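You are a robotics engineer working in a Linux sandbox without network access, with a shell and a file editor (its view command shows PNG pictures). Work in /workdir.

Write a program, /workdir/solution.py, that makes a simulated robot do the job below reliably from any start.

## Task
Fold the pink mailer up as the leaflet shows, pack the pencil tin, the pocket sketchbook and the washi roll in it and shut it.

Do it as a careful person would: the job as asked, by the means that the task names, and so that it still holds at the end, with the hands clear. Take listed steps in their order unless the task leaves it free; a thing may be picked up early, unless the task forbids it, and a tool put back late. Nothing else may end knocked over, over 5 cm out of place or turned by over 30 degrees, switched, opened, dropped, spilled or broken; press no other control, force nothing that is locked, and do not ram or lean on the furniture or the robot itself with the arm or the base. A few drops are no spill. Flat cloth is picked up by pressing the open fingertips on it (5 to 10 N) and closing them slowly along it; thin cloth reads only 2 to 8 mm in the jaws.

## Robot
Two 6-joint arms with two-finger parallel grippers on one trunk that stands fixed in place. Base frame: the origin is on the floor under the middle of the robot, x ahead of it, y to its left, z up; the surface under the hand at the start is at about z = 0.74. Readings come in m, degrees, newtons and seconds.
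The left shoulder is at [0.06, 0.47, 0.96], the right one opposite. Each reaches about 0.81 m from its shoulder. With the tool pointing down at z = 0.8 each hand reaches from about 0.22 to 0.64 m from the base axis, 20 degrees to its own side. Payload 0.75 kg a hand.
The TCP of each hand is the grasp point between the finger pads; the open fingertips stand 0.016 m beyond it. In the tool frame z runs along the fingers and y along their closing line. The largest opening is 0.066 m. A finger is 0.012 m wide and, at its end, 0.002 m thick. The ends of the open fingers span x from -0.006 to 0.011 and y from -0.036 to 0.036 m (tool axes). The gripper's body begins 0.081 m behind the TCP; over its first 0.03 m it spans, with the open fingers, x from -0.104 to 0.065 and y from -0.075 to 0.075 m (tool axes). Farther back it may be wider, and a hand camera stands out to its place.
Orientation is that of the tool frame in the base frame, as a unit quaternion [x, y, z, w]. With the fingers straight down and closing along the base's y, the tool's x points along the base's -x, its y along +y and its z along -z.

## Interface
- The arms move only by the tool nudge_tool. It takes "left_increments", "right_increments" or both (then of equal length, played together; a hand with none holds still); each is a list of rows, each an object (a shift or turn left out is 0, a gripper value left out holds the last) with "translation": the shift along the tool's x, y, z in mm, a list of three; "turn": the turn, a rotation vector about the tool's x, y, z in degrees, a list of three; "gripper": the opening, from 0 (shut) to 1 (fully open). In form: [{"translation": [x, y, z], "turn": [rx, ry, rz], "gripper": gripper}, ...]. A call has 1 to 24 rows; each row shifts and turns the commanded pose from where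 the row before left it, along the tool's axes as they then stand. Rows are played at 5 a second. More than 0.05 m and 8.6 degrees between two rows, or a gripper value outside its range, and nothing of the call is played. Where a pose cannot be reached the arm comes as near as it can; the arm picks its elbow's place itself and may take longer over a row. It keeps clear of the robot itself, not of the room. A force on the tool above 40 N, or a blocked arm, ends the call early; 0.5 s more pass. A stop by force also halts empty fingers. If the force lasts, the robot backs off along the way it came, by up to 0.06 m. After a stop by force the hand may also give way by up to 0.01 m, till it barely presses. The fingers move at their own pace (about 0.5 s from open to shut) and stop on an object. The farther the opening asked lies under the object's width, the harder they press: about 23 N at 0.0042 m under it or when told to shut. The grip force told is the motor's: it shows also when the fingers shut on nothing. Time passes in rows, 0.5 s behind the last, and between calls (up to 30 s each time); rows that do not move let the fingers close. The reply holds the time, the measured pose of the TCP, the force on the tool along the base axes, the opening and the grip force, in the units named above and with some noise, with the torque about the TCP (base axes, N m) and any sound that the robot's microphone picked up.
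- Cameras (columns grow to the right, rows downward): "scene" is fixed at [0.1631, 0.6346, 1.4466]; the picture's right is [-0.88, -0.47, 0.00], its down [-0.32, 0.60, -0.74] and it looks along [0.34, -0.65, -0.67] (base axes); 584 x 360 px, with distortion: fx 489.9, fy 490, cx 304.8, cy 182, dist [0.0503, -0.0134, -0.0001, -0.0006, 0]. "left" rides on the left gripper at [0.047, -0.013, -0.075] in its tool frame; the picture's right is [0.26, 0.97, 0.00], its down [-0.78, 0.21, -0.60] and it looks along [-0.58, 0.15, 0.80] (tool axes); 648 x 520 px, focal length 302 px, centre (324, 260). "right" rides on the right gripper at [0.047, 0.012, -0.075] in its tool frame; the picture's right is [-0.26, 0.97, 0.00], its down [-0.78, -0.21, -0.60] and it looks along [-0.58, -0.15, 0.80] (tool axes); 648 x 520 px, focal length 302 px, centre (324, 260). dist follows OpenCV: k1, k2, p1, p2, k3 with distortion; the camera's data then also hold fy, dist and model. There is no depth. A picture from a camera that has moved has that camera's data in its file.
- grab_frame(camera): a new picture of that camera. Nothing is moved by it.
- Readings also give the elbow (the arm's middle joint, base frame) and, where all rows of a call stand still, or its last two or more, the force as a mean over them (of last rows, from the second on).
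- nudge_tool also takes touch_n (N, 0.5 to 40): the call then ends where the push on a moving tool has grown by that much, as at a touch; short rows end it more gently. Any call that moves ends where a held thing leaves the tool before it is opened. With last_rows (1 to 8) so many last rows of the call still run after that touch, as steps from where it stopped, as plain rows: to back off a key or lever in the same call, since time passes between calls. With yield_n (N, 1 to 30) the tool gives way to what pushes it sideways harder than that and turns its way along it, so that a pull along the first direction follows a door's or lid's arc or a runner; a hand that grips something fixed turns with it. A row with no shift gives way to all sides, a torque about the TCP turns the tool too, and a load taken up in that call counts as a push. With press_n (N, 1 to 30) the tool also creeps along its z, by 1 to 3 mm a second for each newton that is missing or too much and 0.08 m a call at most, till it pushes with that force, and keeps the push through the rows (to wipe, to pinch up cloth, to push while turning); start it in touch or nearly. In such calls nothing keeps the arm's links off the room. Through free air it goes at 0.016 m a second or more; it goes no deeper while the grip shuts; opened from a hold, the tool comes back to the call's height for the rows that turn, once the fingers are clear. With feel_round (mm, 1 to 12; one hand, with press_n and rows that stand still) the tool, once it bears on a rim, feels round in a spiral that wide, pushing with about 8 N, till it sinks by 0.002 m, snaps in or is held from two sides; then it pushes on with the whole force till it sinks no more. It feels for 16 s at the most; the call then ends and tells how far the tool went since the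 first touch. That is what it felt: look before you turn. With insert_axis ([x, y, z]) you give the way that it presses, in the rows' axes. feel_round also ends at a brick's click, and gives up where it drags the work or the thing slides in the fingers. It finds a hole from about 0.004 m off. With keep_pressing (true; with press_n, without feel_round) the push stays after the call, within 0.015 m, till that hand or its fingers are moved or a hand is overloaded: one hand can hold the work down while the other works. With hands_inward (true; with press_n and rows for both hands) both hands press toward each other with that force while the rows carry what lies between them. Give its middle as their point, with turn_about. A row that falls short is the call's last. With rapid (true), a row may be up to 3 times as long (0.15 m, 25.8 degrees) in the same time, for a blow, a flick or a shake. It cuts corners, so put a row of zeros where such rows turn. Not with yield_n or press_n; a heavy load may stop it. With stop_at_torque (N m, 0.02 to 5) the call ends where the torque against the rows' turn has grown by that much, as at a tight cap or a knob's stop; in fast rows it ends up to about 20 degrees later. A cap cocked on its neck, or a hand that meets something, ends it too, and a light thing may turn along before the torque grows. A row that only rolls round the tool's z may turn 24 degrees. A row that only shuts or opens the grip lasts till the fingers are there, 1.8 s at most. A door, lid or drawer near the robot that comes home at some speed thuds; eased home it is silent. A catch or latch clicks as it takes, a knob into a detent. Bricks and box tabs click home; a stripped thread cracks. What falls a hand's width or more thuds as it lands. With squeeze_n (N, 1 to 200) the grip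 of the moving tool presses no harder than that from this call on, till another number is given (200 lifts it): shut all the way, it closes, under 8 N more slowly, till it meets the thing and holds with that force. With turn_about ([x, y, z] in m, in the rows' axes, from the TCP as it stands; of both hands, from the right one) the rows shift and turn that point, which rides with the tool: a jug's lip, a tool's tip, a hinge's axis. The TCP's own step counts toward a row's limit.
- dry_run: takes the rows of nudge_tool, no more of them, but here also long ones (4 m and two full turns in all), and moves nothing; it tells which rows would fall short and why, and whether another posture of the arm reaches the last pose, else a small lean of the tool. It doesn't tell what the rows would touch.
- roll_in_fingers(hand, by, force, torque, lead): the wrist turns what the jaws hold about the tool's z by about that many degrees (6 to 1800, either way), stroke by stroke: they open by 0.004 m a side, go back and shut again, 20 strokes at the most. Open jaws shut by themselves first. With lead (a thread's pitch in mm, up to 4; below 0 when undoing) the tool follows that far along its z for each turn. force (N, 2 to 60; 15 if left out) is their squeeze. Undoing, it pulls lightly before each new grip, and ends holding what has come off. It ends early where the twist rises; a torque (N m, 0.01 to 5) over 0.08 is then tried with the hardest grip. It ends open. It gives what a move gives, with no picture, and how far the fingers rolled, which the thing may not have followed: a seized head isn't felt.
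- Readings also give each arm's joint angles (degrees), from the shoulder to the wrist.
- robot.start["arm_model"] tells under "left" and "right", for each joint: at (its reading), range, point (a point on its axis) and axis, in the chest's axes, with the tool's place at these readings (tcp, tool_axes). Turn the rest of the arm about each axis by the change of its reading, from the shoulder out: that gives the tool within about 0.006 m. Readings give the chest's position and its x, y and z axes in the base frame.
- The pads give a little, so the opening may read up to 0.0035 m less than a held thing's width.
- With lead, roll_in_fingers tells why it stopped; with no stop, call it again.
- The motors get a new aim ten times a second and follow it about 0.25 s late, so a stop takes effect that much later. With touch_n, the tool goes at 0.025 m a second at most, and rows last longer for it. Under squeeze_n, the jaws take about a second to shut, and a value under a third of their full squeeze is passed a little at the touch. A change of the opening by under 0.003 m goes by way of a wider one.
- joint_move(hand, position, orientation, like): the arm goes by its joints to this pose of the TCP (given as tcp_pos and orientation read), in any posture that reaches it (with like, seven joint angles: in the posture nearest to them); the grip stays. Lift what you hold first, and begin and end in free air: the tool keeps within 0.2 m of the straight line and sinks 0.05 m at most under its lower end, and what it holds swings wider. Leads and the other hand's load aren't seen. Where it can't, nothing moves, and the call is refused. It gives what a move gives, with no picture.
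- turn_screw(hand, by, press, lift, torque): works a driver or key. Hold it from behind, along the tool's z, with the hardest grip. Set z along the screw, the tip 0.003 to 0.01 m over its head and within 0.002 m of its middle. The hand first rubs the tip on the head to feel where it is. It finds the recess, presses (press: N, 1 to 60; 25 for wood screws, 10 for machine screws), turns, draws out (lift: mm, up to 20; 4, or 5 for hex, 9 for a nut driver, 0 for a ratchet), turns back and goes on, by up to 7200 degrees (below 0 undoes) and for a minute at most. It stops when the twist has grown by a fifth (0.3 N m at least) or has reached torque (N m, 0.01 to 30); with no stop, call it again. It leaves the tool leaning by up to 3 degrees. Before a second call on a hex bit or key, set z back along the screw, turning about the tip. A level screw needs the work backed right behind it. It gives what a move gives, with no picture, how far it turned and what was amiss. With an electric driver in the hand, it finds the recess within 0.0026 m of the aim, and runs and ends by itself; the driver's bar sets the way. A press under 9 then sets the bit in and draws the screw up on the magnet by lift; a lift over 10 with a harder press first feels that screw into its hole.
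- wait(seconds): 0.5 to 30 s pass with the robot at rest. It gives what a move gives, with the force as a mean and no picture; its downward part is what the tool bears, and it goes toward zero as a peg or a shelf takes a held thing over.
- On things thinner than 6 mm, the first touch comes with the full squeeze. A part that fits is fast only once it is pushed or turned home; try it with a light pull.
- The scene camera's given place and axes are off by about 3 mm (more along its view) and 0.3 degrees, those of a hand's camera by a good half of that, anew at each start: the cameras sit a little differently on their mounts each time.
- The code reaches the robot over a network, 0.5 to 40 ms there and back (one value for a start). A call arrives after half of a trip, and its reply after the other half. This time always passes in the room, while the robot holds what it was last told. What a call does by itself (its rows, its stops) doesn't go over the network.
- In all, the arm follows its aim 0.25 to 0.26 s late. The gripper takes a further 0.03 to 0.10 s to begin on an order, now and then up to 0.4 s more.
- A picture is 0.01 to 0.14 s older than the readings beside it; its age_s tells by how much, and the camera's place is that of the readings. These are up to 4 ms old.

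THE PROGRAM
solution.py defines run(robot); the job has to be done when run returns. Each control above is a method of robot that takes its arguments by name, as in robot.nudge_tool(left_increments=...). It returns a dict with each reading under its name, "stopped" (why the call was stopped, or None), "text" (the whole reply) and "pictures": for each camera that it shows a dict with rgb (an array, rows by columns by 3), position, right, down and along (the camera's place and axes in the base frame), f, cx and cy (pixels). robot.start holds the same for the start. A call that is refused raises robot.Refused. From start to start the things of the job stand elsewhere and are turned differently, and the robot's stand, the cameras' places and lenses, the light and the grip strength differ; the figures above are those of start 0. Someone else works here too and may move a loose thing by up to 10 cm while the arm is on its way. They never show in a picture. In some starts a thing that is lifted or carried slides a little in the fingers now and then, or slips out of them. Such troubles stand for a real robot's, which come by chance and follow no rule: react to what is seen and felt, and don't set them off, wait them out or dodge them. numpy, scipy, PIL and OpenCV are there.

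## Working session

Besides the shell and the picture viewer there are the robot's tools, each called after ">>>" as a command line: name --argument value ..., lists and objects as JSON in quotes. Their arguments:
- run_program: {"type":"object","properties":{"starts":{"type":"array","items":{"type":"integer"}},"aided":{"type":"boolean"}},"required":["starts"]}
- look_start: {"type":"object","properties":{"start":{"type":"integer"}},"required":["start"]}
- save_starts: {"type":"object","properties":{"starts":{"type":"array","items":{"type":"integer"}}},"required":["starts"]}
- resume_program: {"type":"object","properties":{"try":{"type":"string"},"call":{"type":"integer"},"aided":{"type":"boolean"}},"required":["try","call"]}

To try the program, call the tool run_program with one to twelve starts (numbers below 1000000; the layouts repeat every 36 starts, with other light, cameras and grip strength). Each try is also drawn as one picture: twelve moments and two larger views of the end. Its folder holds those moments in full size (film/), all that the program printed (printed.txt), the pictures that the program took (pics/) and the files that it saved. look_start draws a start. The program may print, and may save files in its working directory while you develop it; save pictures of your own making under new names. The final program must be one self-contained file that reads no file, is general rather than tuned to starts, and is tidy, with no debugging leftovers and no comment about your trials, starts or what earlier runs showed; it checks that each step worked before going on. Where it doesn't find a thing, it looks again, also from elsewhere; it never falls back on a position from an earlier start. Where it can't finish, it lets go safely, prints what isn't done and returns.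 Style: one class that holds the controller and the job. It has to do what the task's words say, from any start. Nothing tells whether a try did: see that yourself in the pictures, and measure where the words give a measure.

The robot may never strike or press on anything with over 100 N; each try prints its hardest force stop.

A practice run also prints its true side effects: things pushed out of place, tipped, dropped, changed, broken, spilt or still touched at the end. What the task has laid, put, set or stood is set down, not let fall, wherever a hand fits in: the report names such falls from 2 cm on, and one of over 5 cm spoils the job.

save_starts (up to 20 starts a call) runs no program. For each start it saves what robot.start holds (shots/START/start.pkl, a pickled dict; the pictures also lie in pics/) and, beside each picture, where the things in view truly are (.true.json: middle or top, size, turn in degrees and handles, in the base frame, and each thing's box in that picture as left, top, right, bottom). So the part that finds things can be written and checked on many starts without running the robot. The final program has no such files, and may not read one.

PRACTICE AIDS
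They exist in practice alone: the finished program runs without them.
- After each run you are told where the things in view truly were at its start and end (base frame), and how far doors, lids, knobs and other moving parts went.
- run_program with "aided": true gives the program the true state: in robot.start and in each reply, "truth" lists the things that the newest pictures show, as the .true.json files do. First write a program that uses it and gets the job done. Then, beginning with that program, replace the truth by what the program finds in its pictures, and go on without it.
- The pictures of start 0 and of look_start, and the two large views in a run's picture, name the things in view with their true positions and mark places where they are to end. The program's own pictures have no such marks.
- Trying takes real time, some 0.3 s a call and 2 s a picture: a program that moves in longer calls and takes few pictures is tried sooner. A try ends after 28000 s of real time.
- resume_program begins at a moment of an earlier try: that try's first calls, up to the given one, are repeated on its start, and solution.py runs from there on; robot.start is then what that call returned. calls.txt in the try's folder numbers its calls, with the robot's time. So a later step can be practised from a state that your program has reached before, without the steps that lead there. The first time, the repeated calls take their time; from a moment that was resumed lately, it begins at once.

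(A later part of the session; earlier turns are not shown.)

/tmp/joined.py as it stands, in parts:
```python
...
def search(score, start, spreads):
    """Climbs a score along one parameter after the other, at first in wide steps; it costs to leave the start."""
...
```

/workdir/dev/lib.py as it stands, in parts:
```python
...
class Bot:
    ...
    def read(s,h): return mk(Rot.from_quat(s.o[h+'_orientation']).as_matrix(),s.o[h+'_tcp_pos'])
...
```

```bash
cd /workdir; cat > dev/nips.py <<'E'
import sys,glob,re,numpy as np
for run in sorted(sum([glob.glob(f'/workdir/runs/{p}*') for p in sys.argv[1:]],[])):
    L=open(run+'/out.txt').read().split('\n'); out=[]
    for i,l in enumerate(L):
        if ' closed ' in l:
            m=re.search(r'\. (\w) .*tip \[(.*?)\].*gap ([\d.]+)',L[i-1]); t=np.array(m[2].split(),float); g=float(m[3])
            k=0 if abs(t[0])>70 else 1
            nxt=next((x for x in L[i:] if 'LOOK' in x),''); name='FW' if k else 'RLW' if t[1]>100 else 'RIW' if t[0]>0 else 'LIW'
            r=re.search(name+r'=(-?\d+)',nxt)
            out.append(f"{m[1]}{name} e{abs(t[k])+g/2-{'FW':114.3,'RLW':125.8}.get(name,214):+.1f} g{g:.0f} z{t[2]:.1f}>{r and r[1]}")
    print(run[-11:],'|'.join(out))
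E
python dev/nips.py 087 094
```

```text
/087_start0 rFW e+2.1 g60 z1.7>16|rRIW e+4.3 g64 z1.8>16|rLIW e-0.3 g64 z2.9>11|rLIW e-0.8 g61 z3.2>20|rRLW e+0.6 g60 z5.8>9|rRLW e+3.3 g47 z6.2>13
087_start11 rRIW e+0.1 g61 z2.6>-0|rRIW e+0.0 g61 z2.3>-1|rRIW e+0.6 g61 z2.3>-1
087_start13 rFW e+2.0 g61 z1.9>14|rRIW e+2.9 g66 z0.9>15|rLIW e-1.8 g58 z2.3>10|rLIW e-0.8 g61 z2.2>20|rRLW e+1.9 g62 z3.5>15
087_start20 rRIW e+3.7 g42 z3.0>-1|rRIW e+4.0 g65 z1.6>14|lLIW e+1.2 g61 z4.1>13|rRLW e+3.3 g62 z5.0>12|rFW e+0.8 g61 z2.0>15
087_start25 rRIW e+2.3 g64 z2.8>15|lLIW e-0.2 g60 z3.9>8|lLIW e-0.2 g60 z3.7>18|rRLW e+0.1 g60 z4.6>15|rFW e+1.4 g61 z2.9>16
087_start28 
/087_start3 rRIW e+2.8 g64 z2.0>13|rLIW e-0.8 g61 z2.2>12|rRLW e+0.1 g60 z4.6>14|rFW e-0.6 g62 z2.2>14
/087_start8 rRIW e+4.8 g64 z0.7>12|rLIW e+2.2 g65 z2.2>16|rRLW e+1.7 g59 z0.7>17|rFW e+0.2 g60 z1.5>16
/094_start0 rFW e+0.5 g61 z2.6>17|rRIW e+3.5 g66 z1.8>17|lLIW e-1.7 g57 z5.5>14|rRLW e+1.0 g59 z5.2>16
094_start13 
094_start20 rRIW e+3.5 g41 z2.9>-1|rRIW e+2.7 g48 z2.8>-0|rRIW e-9.5 g51 z3.0>-1|rRIW e+3.8 g64 z2.3>-0|rRIW e+3.2 g41 z2.8>-1|rRIW e+3.6 g66 z2.6>-0
094_start25 rRIW e+2.1 g65 z1.7>17|lLIW e-1.0 g60 z3.8>14|rRLW e+2.8 g60 z3.9>17
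/094_start3 rRIW e+4.0 g65 z2.7>18|rLIW e-1.1 g60 z3.4>14|rRLW e+2.0 g62 z5.3>16
/094_start8 rRIW e+3.2 g64 z1.1>18|rLIW e+0.6 g62 z3.2>10|rLIW e-1.0 g59 z3.0>19|rRLW e+2.5 g59 z2.1>13
```

```bash
cd /workdir; ls; wc -l src/*; cat solution.py; cat dev/stub.py; cat dev/harness.py
```

```text
dev
o
pics
runs
shots
solution.py
src
src_0430
src_bak_090
start0
view
  343 src/a_geom.py
  290 src/a_vision.py
  327 src/b_motion.py
  172 src/b_sight.py
  485 src/c_job.py
  137 src/d_steps.py
 1754 total
import sys; sys.path.insert(0,'/workdir/dev')
from harness import *
def job(s):
  for hand,out,finger in ('right',X,1),('left',-X,1):
    def at(dip):
        R = aim(pointing(heading(-out), dip), out * finger)
        return way(out*(214-OPEN+5)+Z*3, R, OPEN, -finger)
    s.work(hand,[shifted(at(-2),45*Z),shifted(at(-2),6*Z)],weights=(1,1,0))
    f=s.bear_down(hand,at(-2),16,30)
    for dip in [*np.arange(-2,6.1,.8),*np.arange(5.2,-2.1,-.8)]:
        s.move(hand,[at(dip)._replace(force=-f*Z)],rest=1)
        T=inv(s.box)@s.pose(hand); h=apply(T,[TIP-Y*finger*33,TIP+Y*finger*33])[:,2]
        s.say('V %.1f in %.2f out %.2f'%(dip,*h), (s.box[:3,:3].T@s.now[hand+'_moment']*1000).round())
    s.move(hand,[shifted(at(0),60*Z)])
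run=dev(('094_start20',38))(job)
import sys; sys.path.insert(0,'/workdir/dev')
from harness import *
run=dev()(lambda s: s.go(8))
import sys, pickle, traceback, time, os, glob
sys.path.insert(0, '/workdir/dev')
PARTS = sorted(f for f in os.listdir('/workdir/src') if f.endswith('.py'))
SOURCE = '\n'.join(open('/workdir/src/' + f).read() for f in PARTS)
open(f'/tmp/joined{os.getpid()}.py', 'w').write(SOURCE); os.replace(f'/tmp/joined{os.getpid()}.py', '/tmp/joined.py')
exec(compile(SOURCE, '/tmp/joined.py', 'exec'))
cv2.setNumThreads(1)
np.set_printoptions(precision=1, suppress=True, linewidth=200)
def ab(k): return ''.join(w[0] for w in k.split()).upper()
def mm(T): T = T.copy(); T[:3, 3] *= 1000; return T

class Counting:
    def __init__(s, robot, dev): s.r, s.dev, s.start, s.Refused = robot, dev, robot.start, getattr(robot, 'Refused', Exception)
    def __getattr__(s, k):
        def call(**a):
            o = getattr(s.r, k)(**a); d = s.dev; d.n += 1
            for l in o.get('text', '').split('\n'):
                if k != 'grab_frame' and (':' not in l[:22] and 'joints allow' not in l and 'stopped' not in l or 'sound' in l or 'heard' in l): d.say('NOTE', l[:160])
            if o.get('stopped'): d.say('STOP', o['stopped'][11:85])
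            if k != 'grab_frame':
                d.now = o
                for h in HANDS:
                    if h + '_increments' in a: d.say('.', h[0], len(a[h + '_increments']), 'F', np.array(o[h + '_force']), 'ask', d.force[h], 'tip', apply(inv(d.box) @ d.pose(h), TIP), 'miss', d.miss(h), 'gap', d.opening(h), 'bias', d.bias[h][:3])
            else:
                t = {t['name'].replace('pink mailer ', ''): t for t in o.get('truth', [])}
                d.truth = t if a['camera'] == 'scene' else {**d.truth, **t}
                pic = dict(o['pictures'][a['camera']]); pic['rgb'] = cv2.imencode('.png', pic['rgb'])[1]
                pickle.dump(dict(n=d.n, cam=a['camera'], pic=pic, truth=t, state=d.state(),
                                 now={k: v for k, v in d.now.items() if k not in ('pictures', 'truth', 'text')}), d.log); d.log.flush()
            return o
        return call

def true_state(truth, fold):
    fold = {**fold, **{k: t['now'] for k, t in truth.items() if k in CREASES}}
    m = truth.get('pink mailer')
    if not m: return fold, None
    A, B, yaw = [[0, 0]], [np.array(m['centre'][:2]) * 1000], m['yaw']
    for k, t in truth.items():
        if k in CREASES and PANELS[k].parent == 'base':
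            A.append(PANELS[k].hinge[:2]); B.append(np.array(t['pivot'][:2]) * 1000)
    A, B = np.array(A), np.array(B); a, b = A - A.mean(0), B - B.mean(0)
    if len(A) > 3: yaw += np.clip(wrap(np.degrees(np.arctan2((a[:, 0] * b[:, 1] - a[:, 1] * b[:, 0]).sum(), (a * b).sum())) - yaw), -.5, .5)
    return fold, planar(*(B.mean(0) - spin(Z, yaw)[:2, :2] @ A.mean(0)), yaw)

class Dev(Packer):
    def __init__(s, robot, resume=None):
        s.n, s.log, s.f, s.t0, s.truth, s.stage, s.O = 0, open('log.pkls', 'wb'), open('out.txt', 'w', buffering=1), time.time(), {}, 0, np.eye(4)
        super().__init__(Counting(robot, s))
        if resume: s.__dict__.update(pickle.load(open(glob.glob(f'/workdir/runs/{resume[0]}*')[0] + f'/state{resume[1]}.pkl', 'rb')))
    def state(s): return {k: v for k, v in s.__dict__.items() if k not in ('robot', 'now', 'log', 'f', 't0', 'truth', 'seen')}
    def say(s, *a): print(s.n, *[round(float(x), 1) if isinstance(x, float) else str(x)[:40] if isinstance(x, Halt) and 'stopped' in str(x) else x for x in a], file=s.f)
    def mark(s, name=''):
        pickle.dump(s.state(), open(f'state{s.n}.pkl', 'wb')); s.say('MARK', name or '', f'{time.time() - s.t0:.0f}s cpu{time.process_time():.0f}')
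    def peek(s, *cams):
        s.truth = {}
        for c in cams or ['scene']: s.robot.grab_frame(camera=c)
        fold, box = true_state(s.truth, s.fold)
        D = inv(s.box) @ s.O @ box if box is not None else np.eye(4)
        return ' '.join(f'{ab(k)}={v:.0f}' for k, v in fold.items() if abs(v - s.fold[k]) > 1.4) + f' | {D[0, 3]:.0f} {D[1, 3]:.0f} {heading(D[:, 0]):.1f} t{s.truth.get("pink mailer", {}).get("tilt")}'
    def survey(s, shots):
        super().survey(shots)
        _, box = true_state({t['name'].replace('pink mailer ', ''): t for t in s.robot.start.get('truth', [])}, s.fold)
        if box is not None: s.O = s.box @ inv(box); s.say('frame', s.box[:2, 3] - box[:2, 3], heading(s.O[:, 0]))
        s.say('survey', heading(s.ahead), s.front, s.rear, s.tray.pose[:2, 3], heading(s.tray.pose[:, 0]))
    def checked(s, fit, moved):
        fold, box = true_state(s.truth, fit.fold)
        a, n = sum(fit.found.values()); D = inv(s.box) @ fit.box
        text = ' '.join(f'{ab(k)}={v:.0f}' + (f'(!{fold[k]:.0f})' if abs(v - fold[k]) > 3 else '') for k, v in fit.fold.items()
                        if k in moved or abs(v - s.fold[k]) > 3 or abs(v - fold[k]) > 3)
        if box is not None:
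            E = inv(s.O @ box) @ fit.box; text += f' err {E[0, 3]:.1f} {E[1, 3]:.1f} {heading(E[:, 0]):.1f}' + (f' TILT {s.truth["pink mailer"]["tilt"]}' if s.truth['pink mailer']['tilt'] > 1 else '')
        s.say('LOOK', f'{a:.0f}/{n:.0f} ({fit.box[0, 3]:.0f},{fit.box[1, 3]:.0f},{heading(fit.box[:, 0]):.0f}) d({D[0, 3]:.0f},{D[1, 3]:.0f},{heading(D[:, 0]):.0f})', text)
    def go(s, last=8):
        for s.stage, (name, step) in list(enumerate(s.steps()))[s.stage:last]:
            s.mark('STAGE ' + name); step()
        s.stage += 1; s.say('FINISHED')

def dev(resume=None, cls=None):
    def deco(f):
        def run(robot):
            d = (cls or Dev)(robot, resume)
            try: f(d)
            except Halt as e: d.say('HALT', e)
            except Exception: d.say('\n'.join(l[:150] for l in traceback.format_exc().split('\n') if '^^' not in l)[-700:])
            d.mark('end')
        return run
    return deco

def read_log(run):
    f, out = open(glob.glob(f'/workdir/runs/{run}*')[0] + '/log.pkls', 'rb'), []
    try:
        while True: out.append(pickle.load(f))
    except (EOFError, pickle.UnpicklingError): return out
def picture(e): return dict(e['pic'], rgb=cv2.imdecode(e['pic']['rgb'], 1))

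class Stepping(Dev):
    cams = ('scene',)
    def press_through(s, hand, ways, hold, force, back):
        s.work(hand, ways, hold, force)
        for w in ways[2:]:
            s.move(hand, [w], 70); s.fold.update(w.fold)
            s.say('W', {ab(k): round(v) for k, v in w.fold.items()}, round(w.gap), round(s.opening(hand)), s.miss(hand), s.peek(*[hand if c == 'hand' else c for c in s.cams]))
```

```bash
cd /workdir; cat src/a_geom.py src/b_motion.py
```

```text
"""Folds the roll-end mailer, packs it and shuts it. Lengths are in mm, angles in degrees, forces in N.

Box frame: origin under the middle of the base, x to the right side wall, y to the lid, z up.
"""
import functools
import itertools
import re
from collections import namedtuple

import cv2
import numpy as np
from scipy.optimize import least_squares
from scipy.spatial import ConvexHull
from scipy.spatial.transform import Rotation

inv, norm = np.linalg.inv, np.linalg.norm
X, Y, Z = np.eye(3)
Halt = RuntimeError

# ---------------------------------------------------------------- the robot

HANDS = ('left', 'right')
OTHER = {'left': 'right', 'right': 'left'}
SIDE = {'left': -1, 'right': 1}
SHOULDER = {'left': np.array([60., 470, 960]), 'right': np.array([60., -470, 960])}
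SENSE = {'left': np.array([-1., 1, 1, -1, 1, -1]), 'right': np.ones(6)}
UPPER_ARM, BEND, FOREARM, HAND = np.hypot(300, 60), np.arctan2(60, 300), 300., 199.7
LIMITS = np.array([[-170, -100, 36, -168, 14, -166], [170, 68, 172, 168, 121, 166]], float)
DEAD_BAND = np.array([.1, .81, .39, .14, .15, .17])
STIFFNESS = np.array([1150, 4600, 4000, 900, 1100, 200.])  # N mm a degree
TIP, OPEN = np.array([4., 0, 16]), 66.
TABLE, PLATFORM = 740., (170., 833.)


def unit(v):
    return np.asarray(v, float) / norm(v)


def spin(axis, angle):
    return cv2.Rodrigues(np.asarray(axis, float) * np.radians(angle))[0]


def rotvec(R):
    return Rotation.from_matrix(R).as_rotvec(degrees=True)


def frame(R=np.eye(3), p=0):
    T = np.eye(4)
    T[:3, :3], T[:3, 3] = R, p
    return T


def planar(x, y, yaw, z=TABLE):
    return frame(spin(Z, yaw), [x, y, z])


def heading(v):
    return np.degrees(np.arctan2(v[1], v[0]))


def wrap(angle, period=360):
    return (angle + period / 2) % period - period / 2


def apply(T, points):
    """Points moved by a pose, or by each of a stack of poses."""
    return np.asarray(points, float) @ T[..., :3, :3].swapaxes(-1, -2) + (T[:3, 3] if T.ndim == 2 else T[:, None, :3, 3])


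def between(A, B, t):
    return frame(A[:3, :3] @ spin(rotvec(A[:3, :3].T @ B[:3, :3]), t), A[:3, 3] + (B[:3, 3] - A[:3, 3]) * t)


def apart(A, B):
    """Distance and angle between two poses."""
    return norm(A[:3, 3] - B[:3, 3]), np.degrees(np.arccos(np.clip((np.sum(A[:3, :3] * B[:3, :3]) - 1) / 2, -1, 1)))


def pointing(azimuth, tilt):
    """The direction that is tilt off straight down, toward azimuth."""
    a, t = np.radians([azimuth, tilt])
    return np.array([np.sin(t) * np.cos(a), np.sin(t) * np.sin(a), -np.cos(t)])


def aim(along, closing):
    z = unit(along)
    y = unit(closing - z * np.dot(closing, z))
    return np.stack([np.cross(y, z), y, z], 1)


def basic(k, angle):
    R = np.eye(3)
    i, j = (k + 1) % 3, (k + 2) % 3
    R[i, i] = R[j, j] = np.cos(angle)
    R[j, i] = np.sin(angle)
    R[i, j] = -R[j, i]
    return R


def chain(hand, q):
    """Joint axes, a point on each, and the tool's pose."""
    a = np.radians(q) * SENSE[hand]
    turret = basic(2, a[0])
    elbow = SHOULDER[hand] + turret @ basic(1, a[1]) @ [60, 0, 300]
    fore = turret @ basic(1, a[1] + a[2] - np.pi / 2)
    wrist = elbow + fore[:, 0] * FOREARM
    rolled = fore @ basic(0, a[3])
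    last = rolled @ basic(1, a[4]) @ basic(0, a[5])
    axes = np.array([Z, turret[:, 1], turret[:, 1], fore[:, 0], rolled[:, 1], last[:, 0]]) * SENSE[hand][:, None]
    points = np.array([SHOULDER[hand], SHOULDER[hand], elbow, wrist, wrist, wrist])
    return axes, points, frame(last @ basic(1, np.pi / 2), wrist + last[:, 0] * HAND)


def forward(hand, q):
    return chain(hand, q)[2]


def inverse(hand, T):
    """Joint angles for a tool pose or a stack of them; out of reach the elbow comes out straight, beyond LIMITS."""
    x, y, z, p = T[..., :3, :].T
    w = (p.T - z.T * HAND - SHOULDER[hand]).T
    bend = np.arccos(np.clip(((w * w).sum(0) - UPPER_ARM ** 2 - FOREARM ** 2) / (2 * UPPER_ARM * FOREARM), -1, 1))
    a0, a2 = np.arctan2(w[1], w[0]), bend + BEND
    a1 = (np.arctan2(np.hypot(w[0], w[1]), w[2]) - BEND
          - np.arctan2(FOREARM * np.sin(bend), UPPER_ARM + FOREARM * np.cos(bend)))

    def along_forearm(v, pitch=a1 + a2):
        return (v[0] * np.cos(a0) + v[1] * np.sin(a0)) * np.sin(pitch) + v[2] * np.cos(pitch)

    wrist = (np.arctan2(z[1] * np.cos(a0) - z[0] * np.sin(a0), along_forearm(z, a1 + a2 + np.pi / 2)),
             np.arccos(np.clip(along_forearm(z), -1, 1)), np.arctan2(along_forearm(y), -along_forearm(x)))
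    return np.degrees([a0, a1, a2, *wrist]).T * SENSE[hand]


def tip_jacobian(hand, q):
    axes, points, T = chain(hand, q)
    return np.cross(axes, apply(T, TIP) - points).T


def sag(hand, q):
    """How far the joints give way under the part of the arm's weight that the motors leave to them."""
    axes, points, T = chain(hand, q)
    moments = 8.8 * (points[2] - points) * (np.arange(6) < 2)[:, None] + 4.6 * (points[3] - points) + 1.4 * (T[:3, 3] - points)
    return -np.cross(axes, moments)[:, 2] / STIFFNESS


def corners(xs, ys, zs):
    return np.array(list(itertools.product(xs, ys, zs)), float)


@functools.lru_cache(None)
def gripper(gap):
    """The hand as convex parts, the two fingers first: for each its planes and points along its edges."""
    g = gap / 2
    shapes = [np.r_[corners((-1.5, 9.5), (s * g, s * (g + 2.5)), (16,)),
                    corners((-27, 29), (s * (g + 4), s * (g + 25)), (-45, -72))] for s in (1, -1)]
    shapes += [corners((-26, 28), (-75, 75), (-99, -73)), corners((-34, 34), (-32, 32), (-230, -80)),
               corners((-110, -35), (-24, 24), (-137, -95)), corners((30, 63), (-26, 26), (-97, -68))]
    parts = []
    for shape in shapes:
        planes = np.unique(ConvexHull(shape).equations.round(5), axis=0)
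        lies = np.abs(shape @ planes[:, :3].T + planes[:, 3]) < .01
        edges = [np.linspace(shape[i], shape[j], int(norm(shape[i] - shape[j]) / 16) + 2)
                 for i, j in itertools.combinations(range(len(shape)), 2) if (lies[i] & lies[j]).sum() >= 2]
        parts.append((planes, np.unique(np.concatenate(edges).round(2), axis=0)))
    return parts


FINGERS, BODY = slice(2), slice(2, None)


def hand_points(T, gap, parts=slice(None)):
    return apply(T, np.concatenate([points for _, points in gripper(round(gap))[parts]]))


def hand_distance(T, gap, cloud, parts=slice(None)):
    """For a pose or each of a stack, how far the points of a cloud stay from the hand; below 0 inside it."""
    if T.ndim == 2:
        return hand_distance(T[None], gap, cloud, parts)[0]
    if not len(T):
        return np.zeros(0)
    if len(T) > 64:
        return np.concatenate([hand_distance(T[i:i + 64], gap, cloud, parts) for i in range(0, len(T), 64)])
    back, least = inv(T), np.full(len(T), 40.)
    for planes, points in gripper(round(gap))[parts]:
        span = apply(T, points[::3]).reshape(-1, 3)
        near = cloud[((cloud > span.min(0) - 55) & (cloud < span.max(0) + 55)).all(1)]
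        heights = (planes @ back).astype(np.float32) @ np.c_[near, np.ones(len(near))].T.astype(np.float32)
        least = np.minimum(least, heights.max(1).min(1, initial=40))
    return least


def thinned(cloud, cell):
    return cloud[np.unique((cloud / cell).round() @ [1e6, 1e3, 1], return_index=True)[1]]


# ---------------------------------------------------------------- the mailer

Panel = namedtuple('Panel', 'parent hinge out outline')
CARD = 3.
KEEPS = .57  # the share of a fold that the card keeps


def blank():
    """The panels of the flat blank: parent, a point of the crease, the way out from it, and the outline."""
    def both(half):
        return half + [(-x, y) for x, y in half[::-1]]

    def placed(outline, sx, sy=1):
        return [(x * sx, y * sy) for x, y in outline]

    ear = [(80, 54.5), (123, 54.5), (127.1, 58), (127.1, 96.3), (102.7, 110.7), (80, 112.4)]
    wing = [(72, 116), (84, 119.3), (97.3, 126.6), (112.4, 140.7), (125.8, 159), (125.8, 188.3), (72, 207.7)]
    panels = {'base': (None, (0, 0), Y, both([(83.2, -51.5), (83.2, 51.5)])),
              'front wall': ('base', (0, -51.5), -Y, both([(80, -51.5), (80, -114.3)])),
              'back wall': ('base', (0, 51.5), Y, both([(80, 51.5), (80, 114.6)])),
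              'lid': ('back wall', (0, 114.6), Y, both([(72, 114.6), (72, 214.4)])),
              'tuck flap': ('lid', (0, 214.4), Y, both([(67.3, 214.4), (67.3, 252), (64.4, 261), (57.7, 267.3), (49, 270.5)]))}
    for side, s in SIDE.items():
        for name, parent, x, outline in (
                ('front ear', 'front wall', 80, placed(ear, s, -1)),
                ('back ear', 'back wall', 80, placed(ear, s)),
                ('lid wing', 'lid', 72, placed(wing, s)),
                ('outer wall', 'base', 83.2, placed([(83.2, -53), (146.4, -53), (146.4, 53), (83.2, 53)], s)),
                ('wall top', f'{side} outer wall', 146.4, placed([(146.4, -48.5), (153.1, -48.7), (153.1, 48.7), (146.4, 48.5)], s)),
                ('inner wall', f'{side} wall top', 153.1, placed([(153.1, -48.7), (214, -45.9), (214, 45.9), (153.1, 48.7)], s))):
            panels[f'{side} {name}'] = (parent, (x * s, 0), X * s, outline)
    return {name: Panel(parent, np.array([*hinge, CARD / 2]), out, np.array(outline, float))
            for name, (parent, hinge, out, outline) in panels.items()}


PANELS = blank()
CREASES = list(PANELS)[1:]
SIDE_WALL = ('outer wall', 'wall top', 'inner wall', 'front ear', 'back ear')
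EDGES = {'front wall': [(30, -114.3), (-30, -114.3)], 'right lid wing': [(125.8, 174)],
         **{f'{side} inner wall': [(214 * s, 0), (214 * s, 22), (214 * s, -22)] for side, s in SIDE.items()}}  # where flaps are taken
LID = ('lid', 'tuck flap', 'left lid wing', 'right lid wing')


def by_fold(function):
    """Remembers what a function gave for the latest crease angles."""
    cached = functools.lru_cache(400)(lambda angles, *more: function(dict(zip(CREASES, angles)), *more))
    return lambda fold, *more: cached(tuple(fold[name] for name in CREASES), *more)


@by_fold
def panel_poses(fold):
    """For each panel the map from the flat blank into the box frame."""
    poses = {'base': np.eye(4)}
    for name in CREASES:
        panel = PANELS[name]
        R = spin((panel.out[1], -panel.out[0], 0), fold[name])
        poses[name] = poses[panel.parent] @ frame(R, panel.hinge - R @ panel.hinge)
    return poses


@functools.lru_cache(None)
def panel_points(name):
    outline = PANELS[name].outline
    rim = [np.linspace(a, b, int(norm(a - b) / 5) + 2)[:-1] for a, b in zip(outline, np.roll(outline, -1, 0))]
    grid = corners(*[np.arange(lo, hi, 11) for lo, hi in zip(outline.min(0), outline.max(0))], [1])
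    points = np.concatenate(rim + [grid[(grid @ ConvexHull(outline).equations.T).max(1) < -3, :2]])
    return np.c_[points, np.full(len(points), CARD / 2)]


@by_fold
def card_points(fold, without=()):
    """Points of the panels that stand clear of the table."""
    poses = panel_poses(fold)
    points = np.concatenate([apply(poses[name], panel_points(name)) for name in CREASES if name not in without])
    return points[points[:, 2] > 5]


def widened(cloud, by):
    """A cloud with a margin, which may differ from point to point."""
    return np.concatenate([cloud + step * by for step in np.r_[np.eye(3), -np.eye(3)]])


@by_fold
def card_shell(fold):
    """The panels with a margin that grows with the height, as the doubt about their place does."""
    points = card_points(fold)
    return thinned(np.r_[points, widened(points, np.clip(points[:, 2:] / 5 - 10, 0, 14))], 7)


Way = namedtuple('Way', 'pose gap force fold')


def way(tip, R, gap=0., finger=0, force=(0, 0, 0), fold=None):
    """A waypoint in the box frame, by the tip of one finger (1, -1) or the point between the tips (0)."""
    return Way(frame(R, tip - R @ (TIP + Y * finger * gap / 2)), gap, np.array(force, float), fold or {})


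def shifted(w, by):
    return w._replace(pose=frame(p=by) @ w.pose, force=np.zeros(3))


def drawn_back(w, far):
    return shifted(w, unit(Z - w.pose[:3, 2]) * far)


TURNS = np.array([frame(aim(pointing(azimuth, tilt), spin(Z, azimuth + roll) @ X))
                  for tilt, azimuth, roll in itertools.product(range(10, 65, 9), range(0, 360, 12), range(0, 360, 30))])

SKIN = np.concatenate([np.linspace((x0, y * 2.5, 16), (x1, y * 29, -45), 30) for x0, x1 in ((-1.5, -27), (9.5, 29)) for y in (1, -1)])


def against(name, T, point, spread):
    """The poses in which shut fingers touch the outer face of a panel that lies at T, or its edge, near a point of it."""
    local = frame(T[:3, :3].T) @ TURNS
    local = local[local[:, 2, 2] > -.4]
    local[:, :3, 3] = [*point, 0] - local[:, :3, :3] @ TIP
    skin, sides = apply(local, SKIN), ConvexHull(PANELS[name].outline).equations
    height = np.where((skin[..., :2] @ sides[:, :2].T + sides[:, 2]).max(2) < 0, skin[..., 2], -np.inf)
    local[:, 2, 3] -= height.max(1)
    return T @ local[norm(skin[np.arange(len(skin)), height.argmax(1), :2] - point, axis=1) < spread]


def sole(R, gap=0.):
    """How far the lowest corner of a fingertip (of both, if shut) lies under the tip's middle."""
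    return 5 * abs(R[2, 0]) + (0 if gap else 2.5 * abs(R[2, 1]))


@functools.lru_cache(None)
def patch(name, x, y):
    """Dense points of a panel's outer face round one of its points."""
    outline = PANELS[name].outline
    rim = [np.linspace(a, b, int(norm(a - b) / 1.5) + 2) for a, b in zip(outline, np.roll(outline, -1, 0))]
    grid = corners(*[np.arange(-21, 22, 1.5) + c for c in (x, y)], [1])
    points = np.concatenate(rim + [grid[(grid @ ConvexHull(outline).equations.T).max(1) < 0, :2]])
    return np.c_[points, np.zeros(len(points))]


def touching(w, cloud, away, finger=0):
    """The waypoint moved along away till its finger (0: both) just touches the cloud."""
    local, along = (cloud - w.pose[:3, 3]) @ w.pose[:3, :3], away @ w.pose[:3, :3]
    shifts = []
    for planes, _ in gripper(round(w.gap))[{1: slice(1), -1: slice(1, 2), 0: FINGERS}[finger]]:
        rate = planes[:, :3] @ along + 1e-9
        t = (local @ planes[:, :3].T + planes[:, 3]) / rate
        enter, leave = t[:, rate > 0].max(1), t[:, rate < 0].min(1)
        shifts += list(leave[enter <= leave])
    return w._replace(pose=frame(p=away * max(shifts, default=0)) @ w.pose)
class Packer:
    """Controller and job."""

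    def __init__(self, robot):
        self.robot, self.now = robot, robot.start
        self.offsets = {h: np.zeros(6) for h in HANDS}
        self.mount = {camera: np.eye(4) for camera in CAMERAS}
        self.table_colour = {camera: np.array([5.2, 0, -.09]) for camera in CAMERAS}
        self.box = np.eye(4)
        self.fold = dict.fromkeys(CREASES, 0.)
        self.ahead, self.front, self.rear = X, -np.inf, np.inf
        self.tray, self.places, self.packed, self.latched = None, {}, [], []
        self.holding = self.way_out = self.carrying = None
        self.clicks = 0
        self.commanded, self.goal, self.force, self.going, self.bias, self.trim, self.learning = ({} for _ in range(7))
< truncated lines 359-412 >
...       n = int(np.ceil(max(far / speed * 5, turn / 7, swing / 10, .01)))
            for t in np.arange(1, n + 1) / n:
                last, asked = self.commanded[hand], self.command(hand, between(A, B, t), start + (end - start) * t)
                cuts = int(max(np.array(apart(last, asked)) / [49, 8.5])) + 1
                step = inv(last) @ between(last, asked, 1 / cuts)
                for _ in range(cuts):
                    shift = self.commanded[hand][:3, :3].T @ (asked[:3, 3] - last[:3, 3]) / cuts
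                    self.commanded[hand] = self.commanded[hand] @ frame(step[:3, :3], shift)
                    wanted = gap + (w.gap - gap) * t
                    if abs(wanted - self.gap[hand]) > 3.1 or t == 1 and w.gap in (0, OPEN):
                        self.gap[hand] = wanted
                    rows.append(({'translation': shift.tolist(), 'turn': rotvec(step[:3, :3]).tolist(),
                                  'gripper': float(np.clip(self.gap[hand] / OPEN, 0, 1))}, number))
        return rows

    def move(self, hand, ways, speed=120., rest=0, **options):
        """Plays waypoints, and then so many rows that stand still."""
        rows = self.rows(hand, ways, speed) + [({}, len(ways) - 1)] * rest
        for first in range(0, len(rows), 24):
            self.now = self.robot.nudge_tool(**{f'{hand}_increments': [row for row, _ in rows[first:first + 24]]}, **options)
            self.clicks += 'heard: click' in self.now['text']
            if self.now['stopped']:
                self.take_readings(*HANDS)
                row = re.search(r'row (\d+).*left the tool', self.now['stopped'])
                if self.carrying or not row:
                    raise Halt(self.now['stopped'])
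                return self.move(hand, ways[rows[min(first + int(row[1]), len(rows)) - 1][1]:], speed, rest, **options)
            if 'out of reach' in self.now['text']:
                self.take_readings(hand)
                raise Halt(f'the {hand} arm fell short')

    def remedy(self, hand, miss):
        """The small turns of the first three joints that take the fingertips back by miss."""
        J = np.radians(tip_jacobian(hand, inverse(hand, self.goal[hand]))) * (np.arange(6) < 3)
        return np.linalg.solve(J.T @ J + np.eye(6), J.T @ self.box[:3, :3] @ -miss)

    def settle(self, hand, within=1.2, tries=3, weights=(1, 1, 1)):
        """Takes out the error that the joints' friction leaves."""
        for _ in range(tries):
            miss = self.miss(hand) * weights
            if norm(miss) < within:
                return
            turns = self.remedy(hand, miss)
            turns *= np.abs(turns) > .06
            self.trim[hand] = np.clip(self.trim[hand] + .7 * turns, -.7, .7)
            self.going[hand] = np.where(turns, np.sign(turns), self.going[hand])
            self.move(hand, [self.here(hand)])

    # ------------------------------------------------------------ planning

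    def reach(self, hand, poses, gap):
        """How far each of a stack of poses keeps from the joints' limits, the robot itself, the leaflet and the table."""
        q = inverse(hand, self.box @ poses)
        room = np.minimum(q - LIMITS[0], LIMITS[1] - q).min(1)
        able = room > -25
        points = apply(self.box @ poses[able], thinned(hand_points(np.eye(4), gap), 12))
        room[able] = np.min([room[able], (points[..., ::2] - PLATFORM).max(2).min(1) - 14, self.from_leaflet(points).min(1),
                             norm(points[..., :2] - SHOULDER[hand][:2], axis=2).min(1) - 110,
                             hand_points(poses[able], gap, BODY)[..., 2].min(1) - 8], 0)
        return room

    def from_leaflet(self, points):
        height = points[..., 2] - TABLE
        return np.maximum(self.rear + .3 * height - points @ self.ahead, height - 275)

    def things(self):
        """Points of the tray and of what lies outside the box, in the box frame."""
        places = [self.tray] + [place for name, place in self.places.items() if name not in (*self.packed, self.carrying)]
        return apply(inv(self.box), np.concatenate([np.zeros((0, 3))] + [outline_points(place) for place in places if place]))

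    def arm_points(self, hand, w):
        """Points of the hand and of its forearm, with a margin."""
        elbow, wrist = apply(inv(self.box), chain(hand, inverse(hand, self.box @ w.pose))[1][2:4])
        return np.r_[hand_points(w.pose, w.gap), widened(np.linspace(wrist, elbow, 12), 38)]

    def obstacles(self):
        return np.r_[card_shell(self.fold), self.things()]

    def clearance(self, hand, ways, touched=(), floor=-np.inf):
        """The least room along a stroke; the fingers may meet the panels that they work on."""
        ways = [w for w, last in zip(ways, [None] + ways) if not last or apart(w.pose, last.pose)[0] > 2]
        poses, gap = np.array([w.pose for w in ways]), max(w.gap for w in ways)
        room = self.reach(hand, poses, gap).min()
        if room <= floor or np.abs(np.diff(inverse(hand, self.box @ poses), axis=0)).max(initial=0) > 100:
            return -np.inf
        room = min(room, hand_distance(poses, gap, self.things()).min())
        if self.holding == OTHER[hand] and room > floor:
            room = min(room, hand_distance(poses, gap, self.arm_points(self.holding, self.here(self.holding))).min() - 4)
        for w in ways[::-1]:
            if room > floor:
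                fold = {**self.fold, **w.fold}
                room = min(room, hand_distance(w.pose, w.gap, card_points(fold), BODY) - 5,
                           hand_distance(w.pose, w.gap, card_points(fold, tuple(touched)), FINGERS) + 2)
        return room

    def ranked(self, hand, strokes, touched=(), enough=10.):
        """Strokes with their room, the roomiest first; among those with enough, the earlier one."""
        rated, floor = [], -8.
        for stroke in strokes:
            room = min(enough, self.clearance(hand, stroke, touched, floor))
            if room > floor:
                rated.append((room, stroke))
                floor = max(floor, room - 6)
        return sorted(rated, key=lambda pair: -pair[0])

    def roomiest(self, hand, strokes, touched):
        rated = self.ranked(hand, strokes, touched)
        if not rated:
            raise Halt(f'the {touched[0]} is out of reach')
        self.say('room', hand, touched[0], rated[0][0])
        return rated[0][1]

    def holds(self, hand, spots, by=0):
        """Poses for pressing on the card with shut fingers, the liked ones first, and the room that each has by itself."""
        turns = [aim(pointing(90 + 90 * SIDE[hand] + turn, tilt), spin(Z, roll) @ X) for tilt, turn, roll in itertools.product(
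            (24, 32, 16, 40, 8, 48), (0, 15, -15, 30, -30, 50, -50, 75, -75), range(0, 360, 30))]
        poses = np.array([way(np.array([*spot, CARD][:3]) + Z * sole(R), R).pose for spot in spots for R in turns])
        room = np.full(len(poses), 10.)
        for moved in poses, poses @ frame(p=-70 * Z), frame(p=by) @ poses:
            room[room > -8] = np.minimum(room[room > -8], self.reach(hand, moved[room > -8], 0))
        return poses[room > -8], room[room > -8]

    def best_hold(self, poses, room, cloud, enough=10.):
        """The first of these poses with enough room from the cloud, else the roomiest."""
        room, level = np.minimum(room, enough), apply(poses, TIP[None])[:, 0, 2].min(initial=99) + 8
        cloud, shell = [points[points[:, 2] > level] for points in (cloud, card_shell(self.fold))]
        for cell in 40, 16:
            room[room > -8] = np.minimum(room[room > -8], hand_distance(poses[room > -8], 0, thinned(cloud, cell)))
        best, fine = (-8., None), thinned(cloud, 5)
        for i in np.argsort(-room, kind='stable'):
            if room[i] <= best[0]:
                break
            w = Way(poses[i], 0., np.zeros(3), {})
            approach = np.array([drawn_back(w, far).pose for far in (15, 30, 45, 60, 75)])
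            free = min(room[i], hand_distance(w.pose, 0, fine), hand_distance(approach, 0, shell).min())
            best = max(best, (free, w), key=lambda pair: pair[0])
        return best

    def route(self, hand, name, contacts, others):
        """The roomiest smooth run of poses in which shut fingertips stand on a panel, one for each (point, spread, fold)."""
        runs, costs, last = np.zeros((1, 0, 4, 4)), np.zeros(1), None
        for i, (point, spread, fold) in enumerate(contacts):
            fold = {**self.fold, **fold}
            T = panel_poses(fold)[name]
            poses = against(name, T, point, spread)
            room = np.minimum(self.reach(hand, poses, 0), 3 * (apply(poses, SKIN[::30])[..., 2].min(1) - 2))
            if i < len(contacts) * .6:
                room = np.minimum(room, self.reach(hand, frame(p=-8 * (i == 0) * T[:3, 2]) @ poses @ frame(p=-35 * Z), 0) + 2)
            for cloud, parts, margin in ((others, BODY, 0), (card_points(fold), BODY, 5), (card_points(fold, (name,)), FINGERS, -2)):
                poses, room = poses[room > -6], room[room > -6]
                room = np.minimum(room, hand_distance(poses, 0, cloud, parts) - margin)
            if not len(poses):
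                raise Halt(f'the {name} is out of reach')
            q = inverse(hand, self.box @ poses)
            steps = costs + (((q[:, None] - (q[:, None] if last is None else last)) / [10, 10, 10, 25, 15, 25]) ** 2).sum(2)
            runs = np.concatenate([runs[steps.argmin(1)], poses[:, None]], 1)
            costs, last = steps.min(1) + 8 * np.exp(-room / 4) - 2 * poses[:, :3, 2] @ T[:3, 2], q
        return runs[costs.argmin()]

    def plan(self, hand, strokes, spots, touched=()):
        """The best pair of a stroke for one hand and a hold for the other; without spots, that one stays as it is."""
        if not spots:
            return self.roomiest(hand, strokes, touched), None
        self.let_go()
        best, holds = (-8., None, None), self.holds(OTHER[hand], spots)
        for room, stroke in self.ranked(hand, strokes, touched, 5.)[:12]:
            if room <= best[0] + 1:
                break
            swept = thinned(np.concatenate([self.arm_points(hand, w) for w in stroke]), 12)
            cloud = np.concatenate([widened(swept, 8), self.obstacles()] + [card_points({**self.fold, **w.fold}) for w in stroke])
            free, hold = self.best_hold(*holds, cloud, room)
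            if free > best[0]:
                best = free, stroke, hold
        if best[1] is None:
            raise Halt('no room for the hands')
        self.say('plan', hand, round(best[0], 1), 'hold', apply(best[2].pose, TIP), best[2].pose[:3, 2] * 100)
        return best[1:]

    def parked(self, hand):
        return Way(inv(self.box) @ frame(aim(-Z, Y), [330, -330 * SIDE[hand], 1020]), self.gap[hand], np.zeros(3), {})

    def travel(self, hand, to):
        """Goes by the joints to a waypoint in free air, round the card and the other hand."""
        def leg(a, b):
            qa, qb = inverse(hand, self.box @ a.pose), inverse(hand, self.box @ b.pose)
            n = int(max(np.abs(qb - qa).max() / 9.5, *(np.array(apart(a.pose, b.pose)) / [32, 6.6]))) + 1
            return [Way(inv(self.box) @ forward(hand, qa + (qb - qa) * t), a.gap + (b.gap - a.gap) * t, np.zeros(3), {})
                    for t in np.arange(1, n + 1) / n]

        def room(path):
            poses, gap = np.array([w.pose for w in path]), max(w.gap for w in path)
            return min(self.reach(hand, poses, gap).min() + 12, hand_distance(poses, gap, cloud).min(), hand_points(poses, gap)[..., 2].min() - 10)

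        start = self.here(hand)
        cloud = np.r_[self.obstacles(), self.arm_points(OTHER[hand], self.here(OTHER[hand]))]
        if self.carrying:
            cloud = thinned(widened(cloud, 22), 9)
        outward = unit(self.box[:3, :3].T @ (SHOULDER[hand] - self.box[:3, 3]) * [1, 1, 0])
        lifts = [[]] + [[Z * up + outward * out] for up, out in ((60, 10), (120, 40), (60, 90), (170, 90))]
        needed = min(14, room([start, to]) - 1)
        best = -np.inf, None
        for via, a, b in sorted(itertools.product(([], [self.parked(hand)]), lifts, lifts),
                                key=lambda r: 250 * len(r[0]) + sum(map(norm, r[1] + r[2]))):
            stops = [start] + [shifted(start, s) for s in a] + via + [shifted(to, s) for s in b] + [to]
            path = sum(map(leg, stops[:-1], stops[1:]), [])
            best = max(best, (room(path), path), key=lambda pair: pair[0])
            if best[0] >= needed:
                break
        self.say('travel', hand, round(best[0]), round(needed), len(best[1]))
        self.trim[hand] = np.zeros(6)
        self.move(hand, best[1], 200, rest=1)
        self.bias[hand] += self.learning[hand] * self.remedy(hand, np.clip(self.miss(hand), -7, 7))
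        self.learning[hand] = max(.15, self.learning[hand] * .7)

    def make_way(self, hand, ways):
        """Parks the other hand if it is free and in the way of these waypoints."""
        other = OTHER[hand]
        swept = np.concatenate([self.arm_points(hand, w) for w in ways])
        if other != self.holding and hand_distance(self.here(other).pose, self.gap[other], swept) < 39:
            self.travel(other, self.parked(other))

    def back_off(self):
        """Lets go of the card and takes both hands away from it."""
        self.carrying = None
        self.let_go()
        for hand in HANDS:
            w = self.here(hand)
            if hand_distance(w.pose, w.gap, self.obstacles()) < 12 or apply(w.pose, TIP)[2] < 40:
                w = shifted(w, 0)._replace(gap=min(OPEN, self.opening(hand) + 14))
                self.move(hand, [w], rest=2, squeeze_n=200)
                self.move(hand, [drawn_back(w, 70)], 50)

    # ------------------------------------------------------------ holding the card down

    def bear_down(self, hand, w, force, limit=33.):
        """Presses with that force, or less where the joints' friction would take the reading over the limit; gives the force."""
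        self.move(hand, [shifted(w, 0), w._replace(force=-8 * Z)], 30, rest=1)
        force = min(force, 8 + limit - norm(self.now[f'{hand}_force']))
        self.move(hand, [w._replace(force=-force * Z)])
        return force

    def hold(self, hand, w, force=14.):
        self.travel(hand, drawn_back(w, 75))
        self.move(hand, [drawn_back(w, 10)])
        self.settle(hand, 2.5, 2, (1, 1, 0))
        self.bear_down(hand, w, force)
        self.holding = hand

    def let_go(self):
        hand, ways = self.holding, self.way_out
        self.holding = self.way_out = None
        if ways:
            self.move(hand, ways[:1], 50, rest=2)
            self.move(hand, ways[1:], 70)
        elif hand:
            self.goal[hand] = self.pose(hand)
            w = self.here(hand)
            self.move(hand, [shifted(w, Z * 2), shifted(w, Z * 10)], 30)
            self.move(hand, [drawn_back(w, 75)])
```

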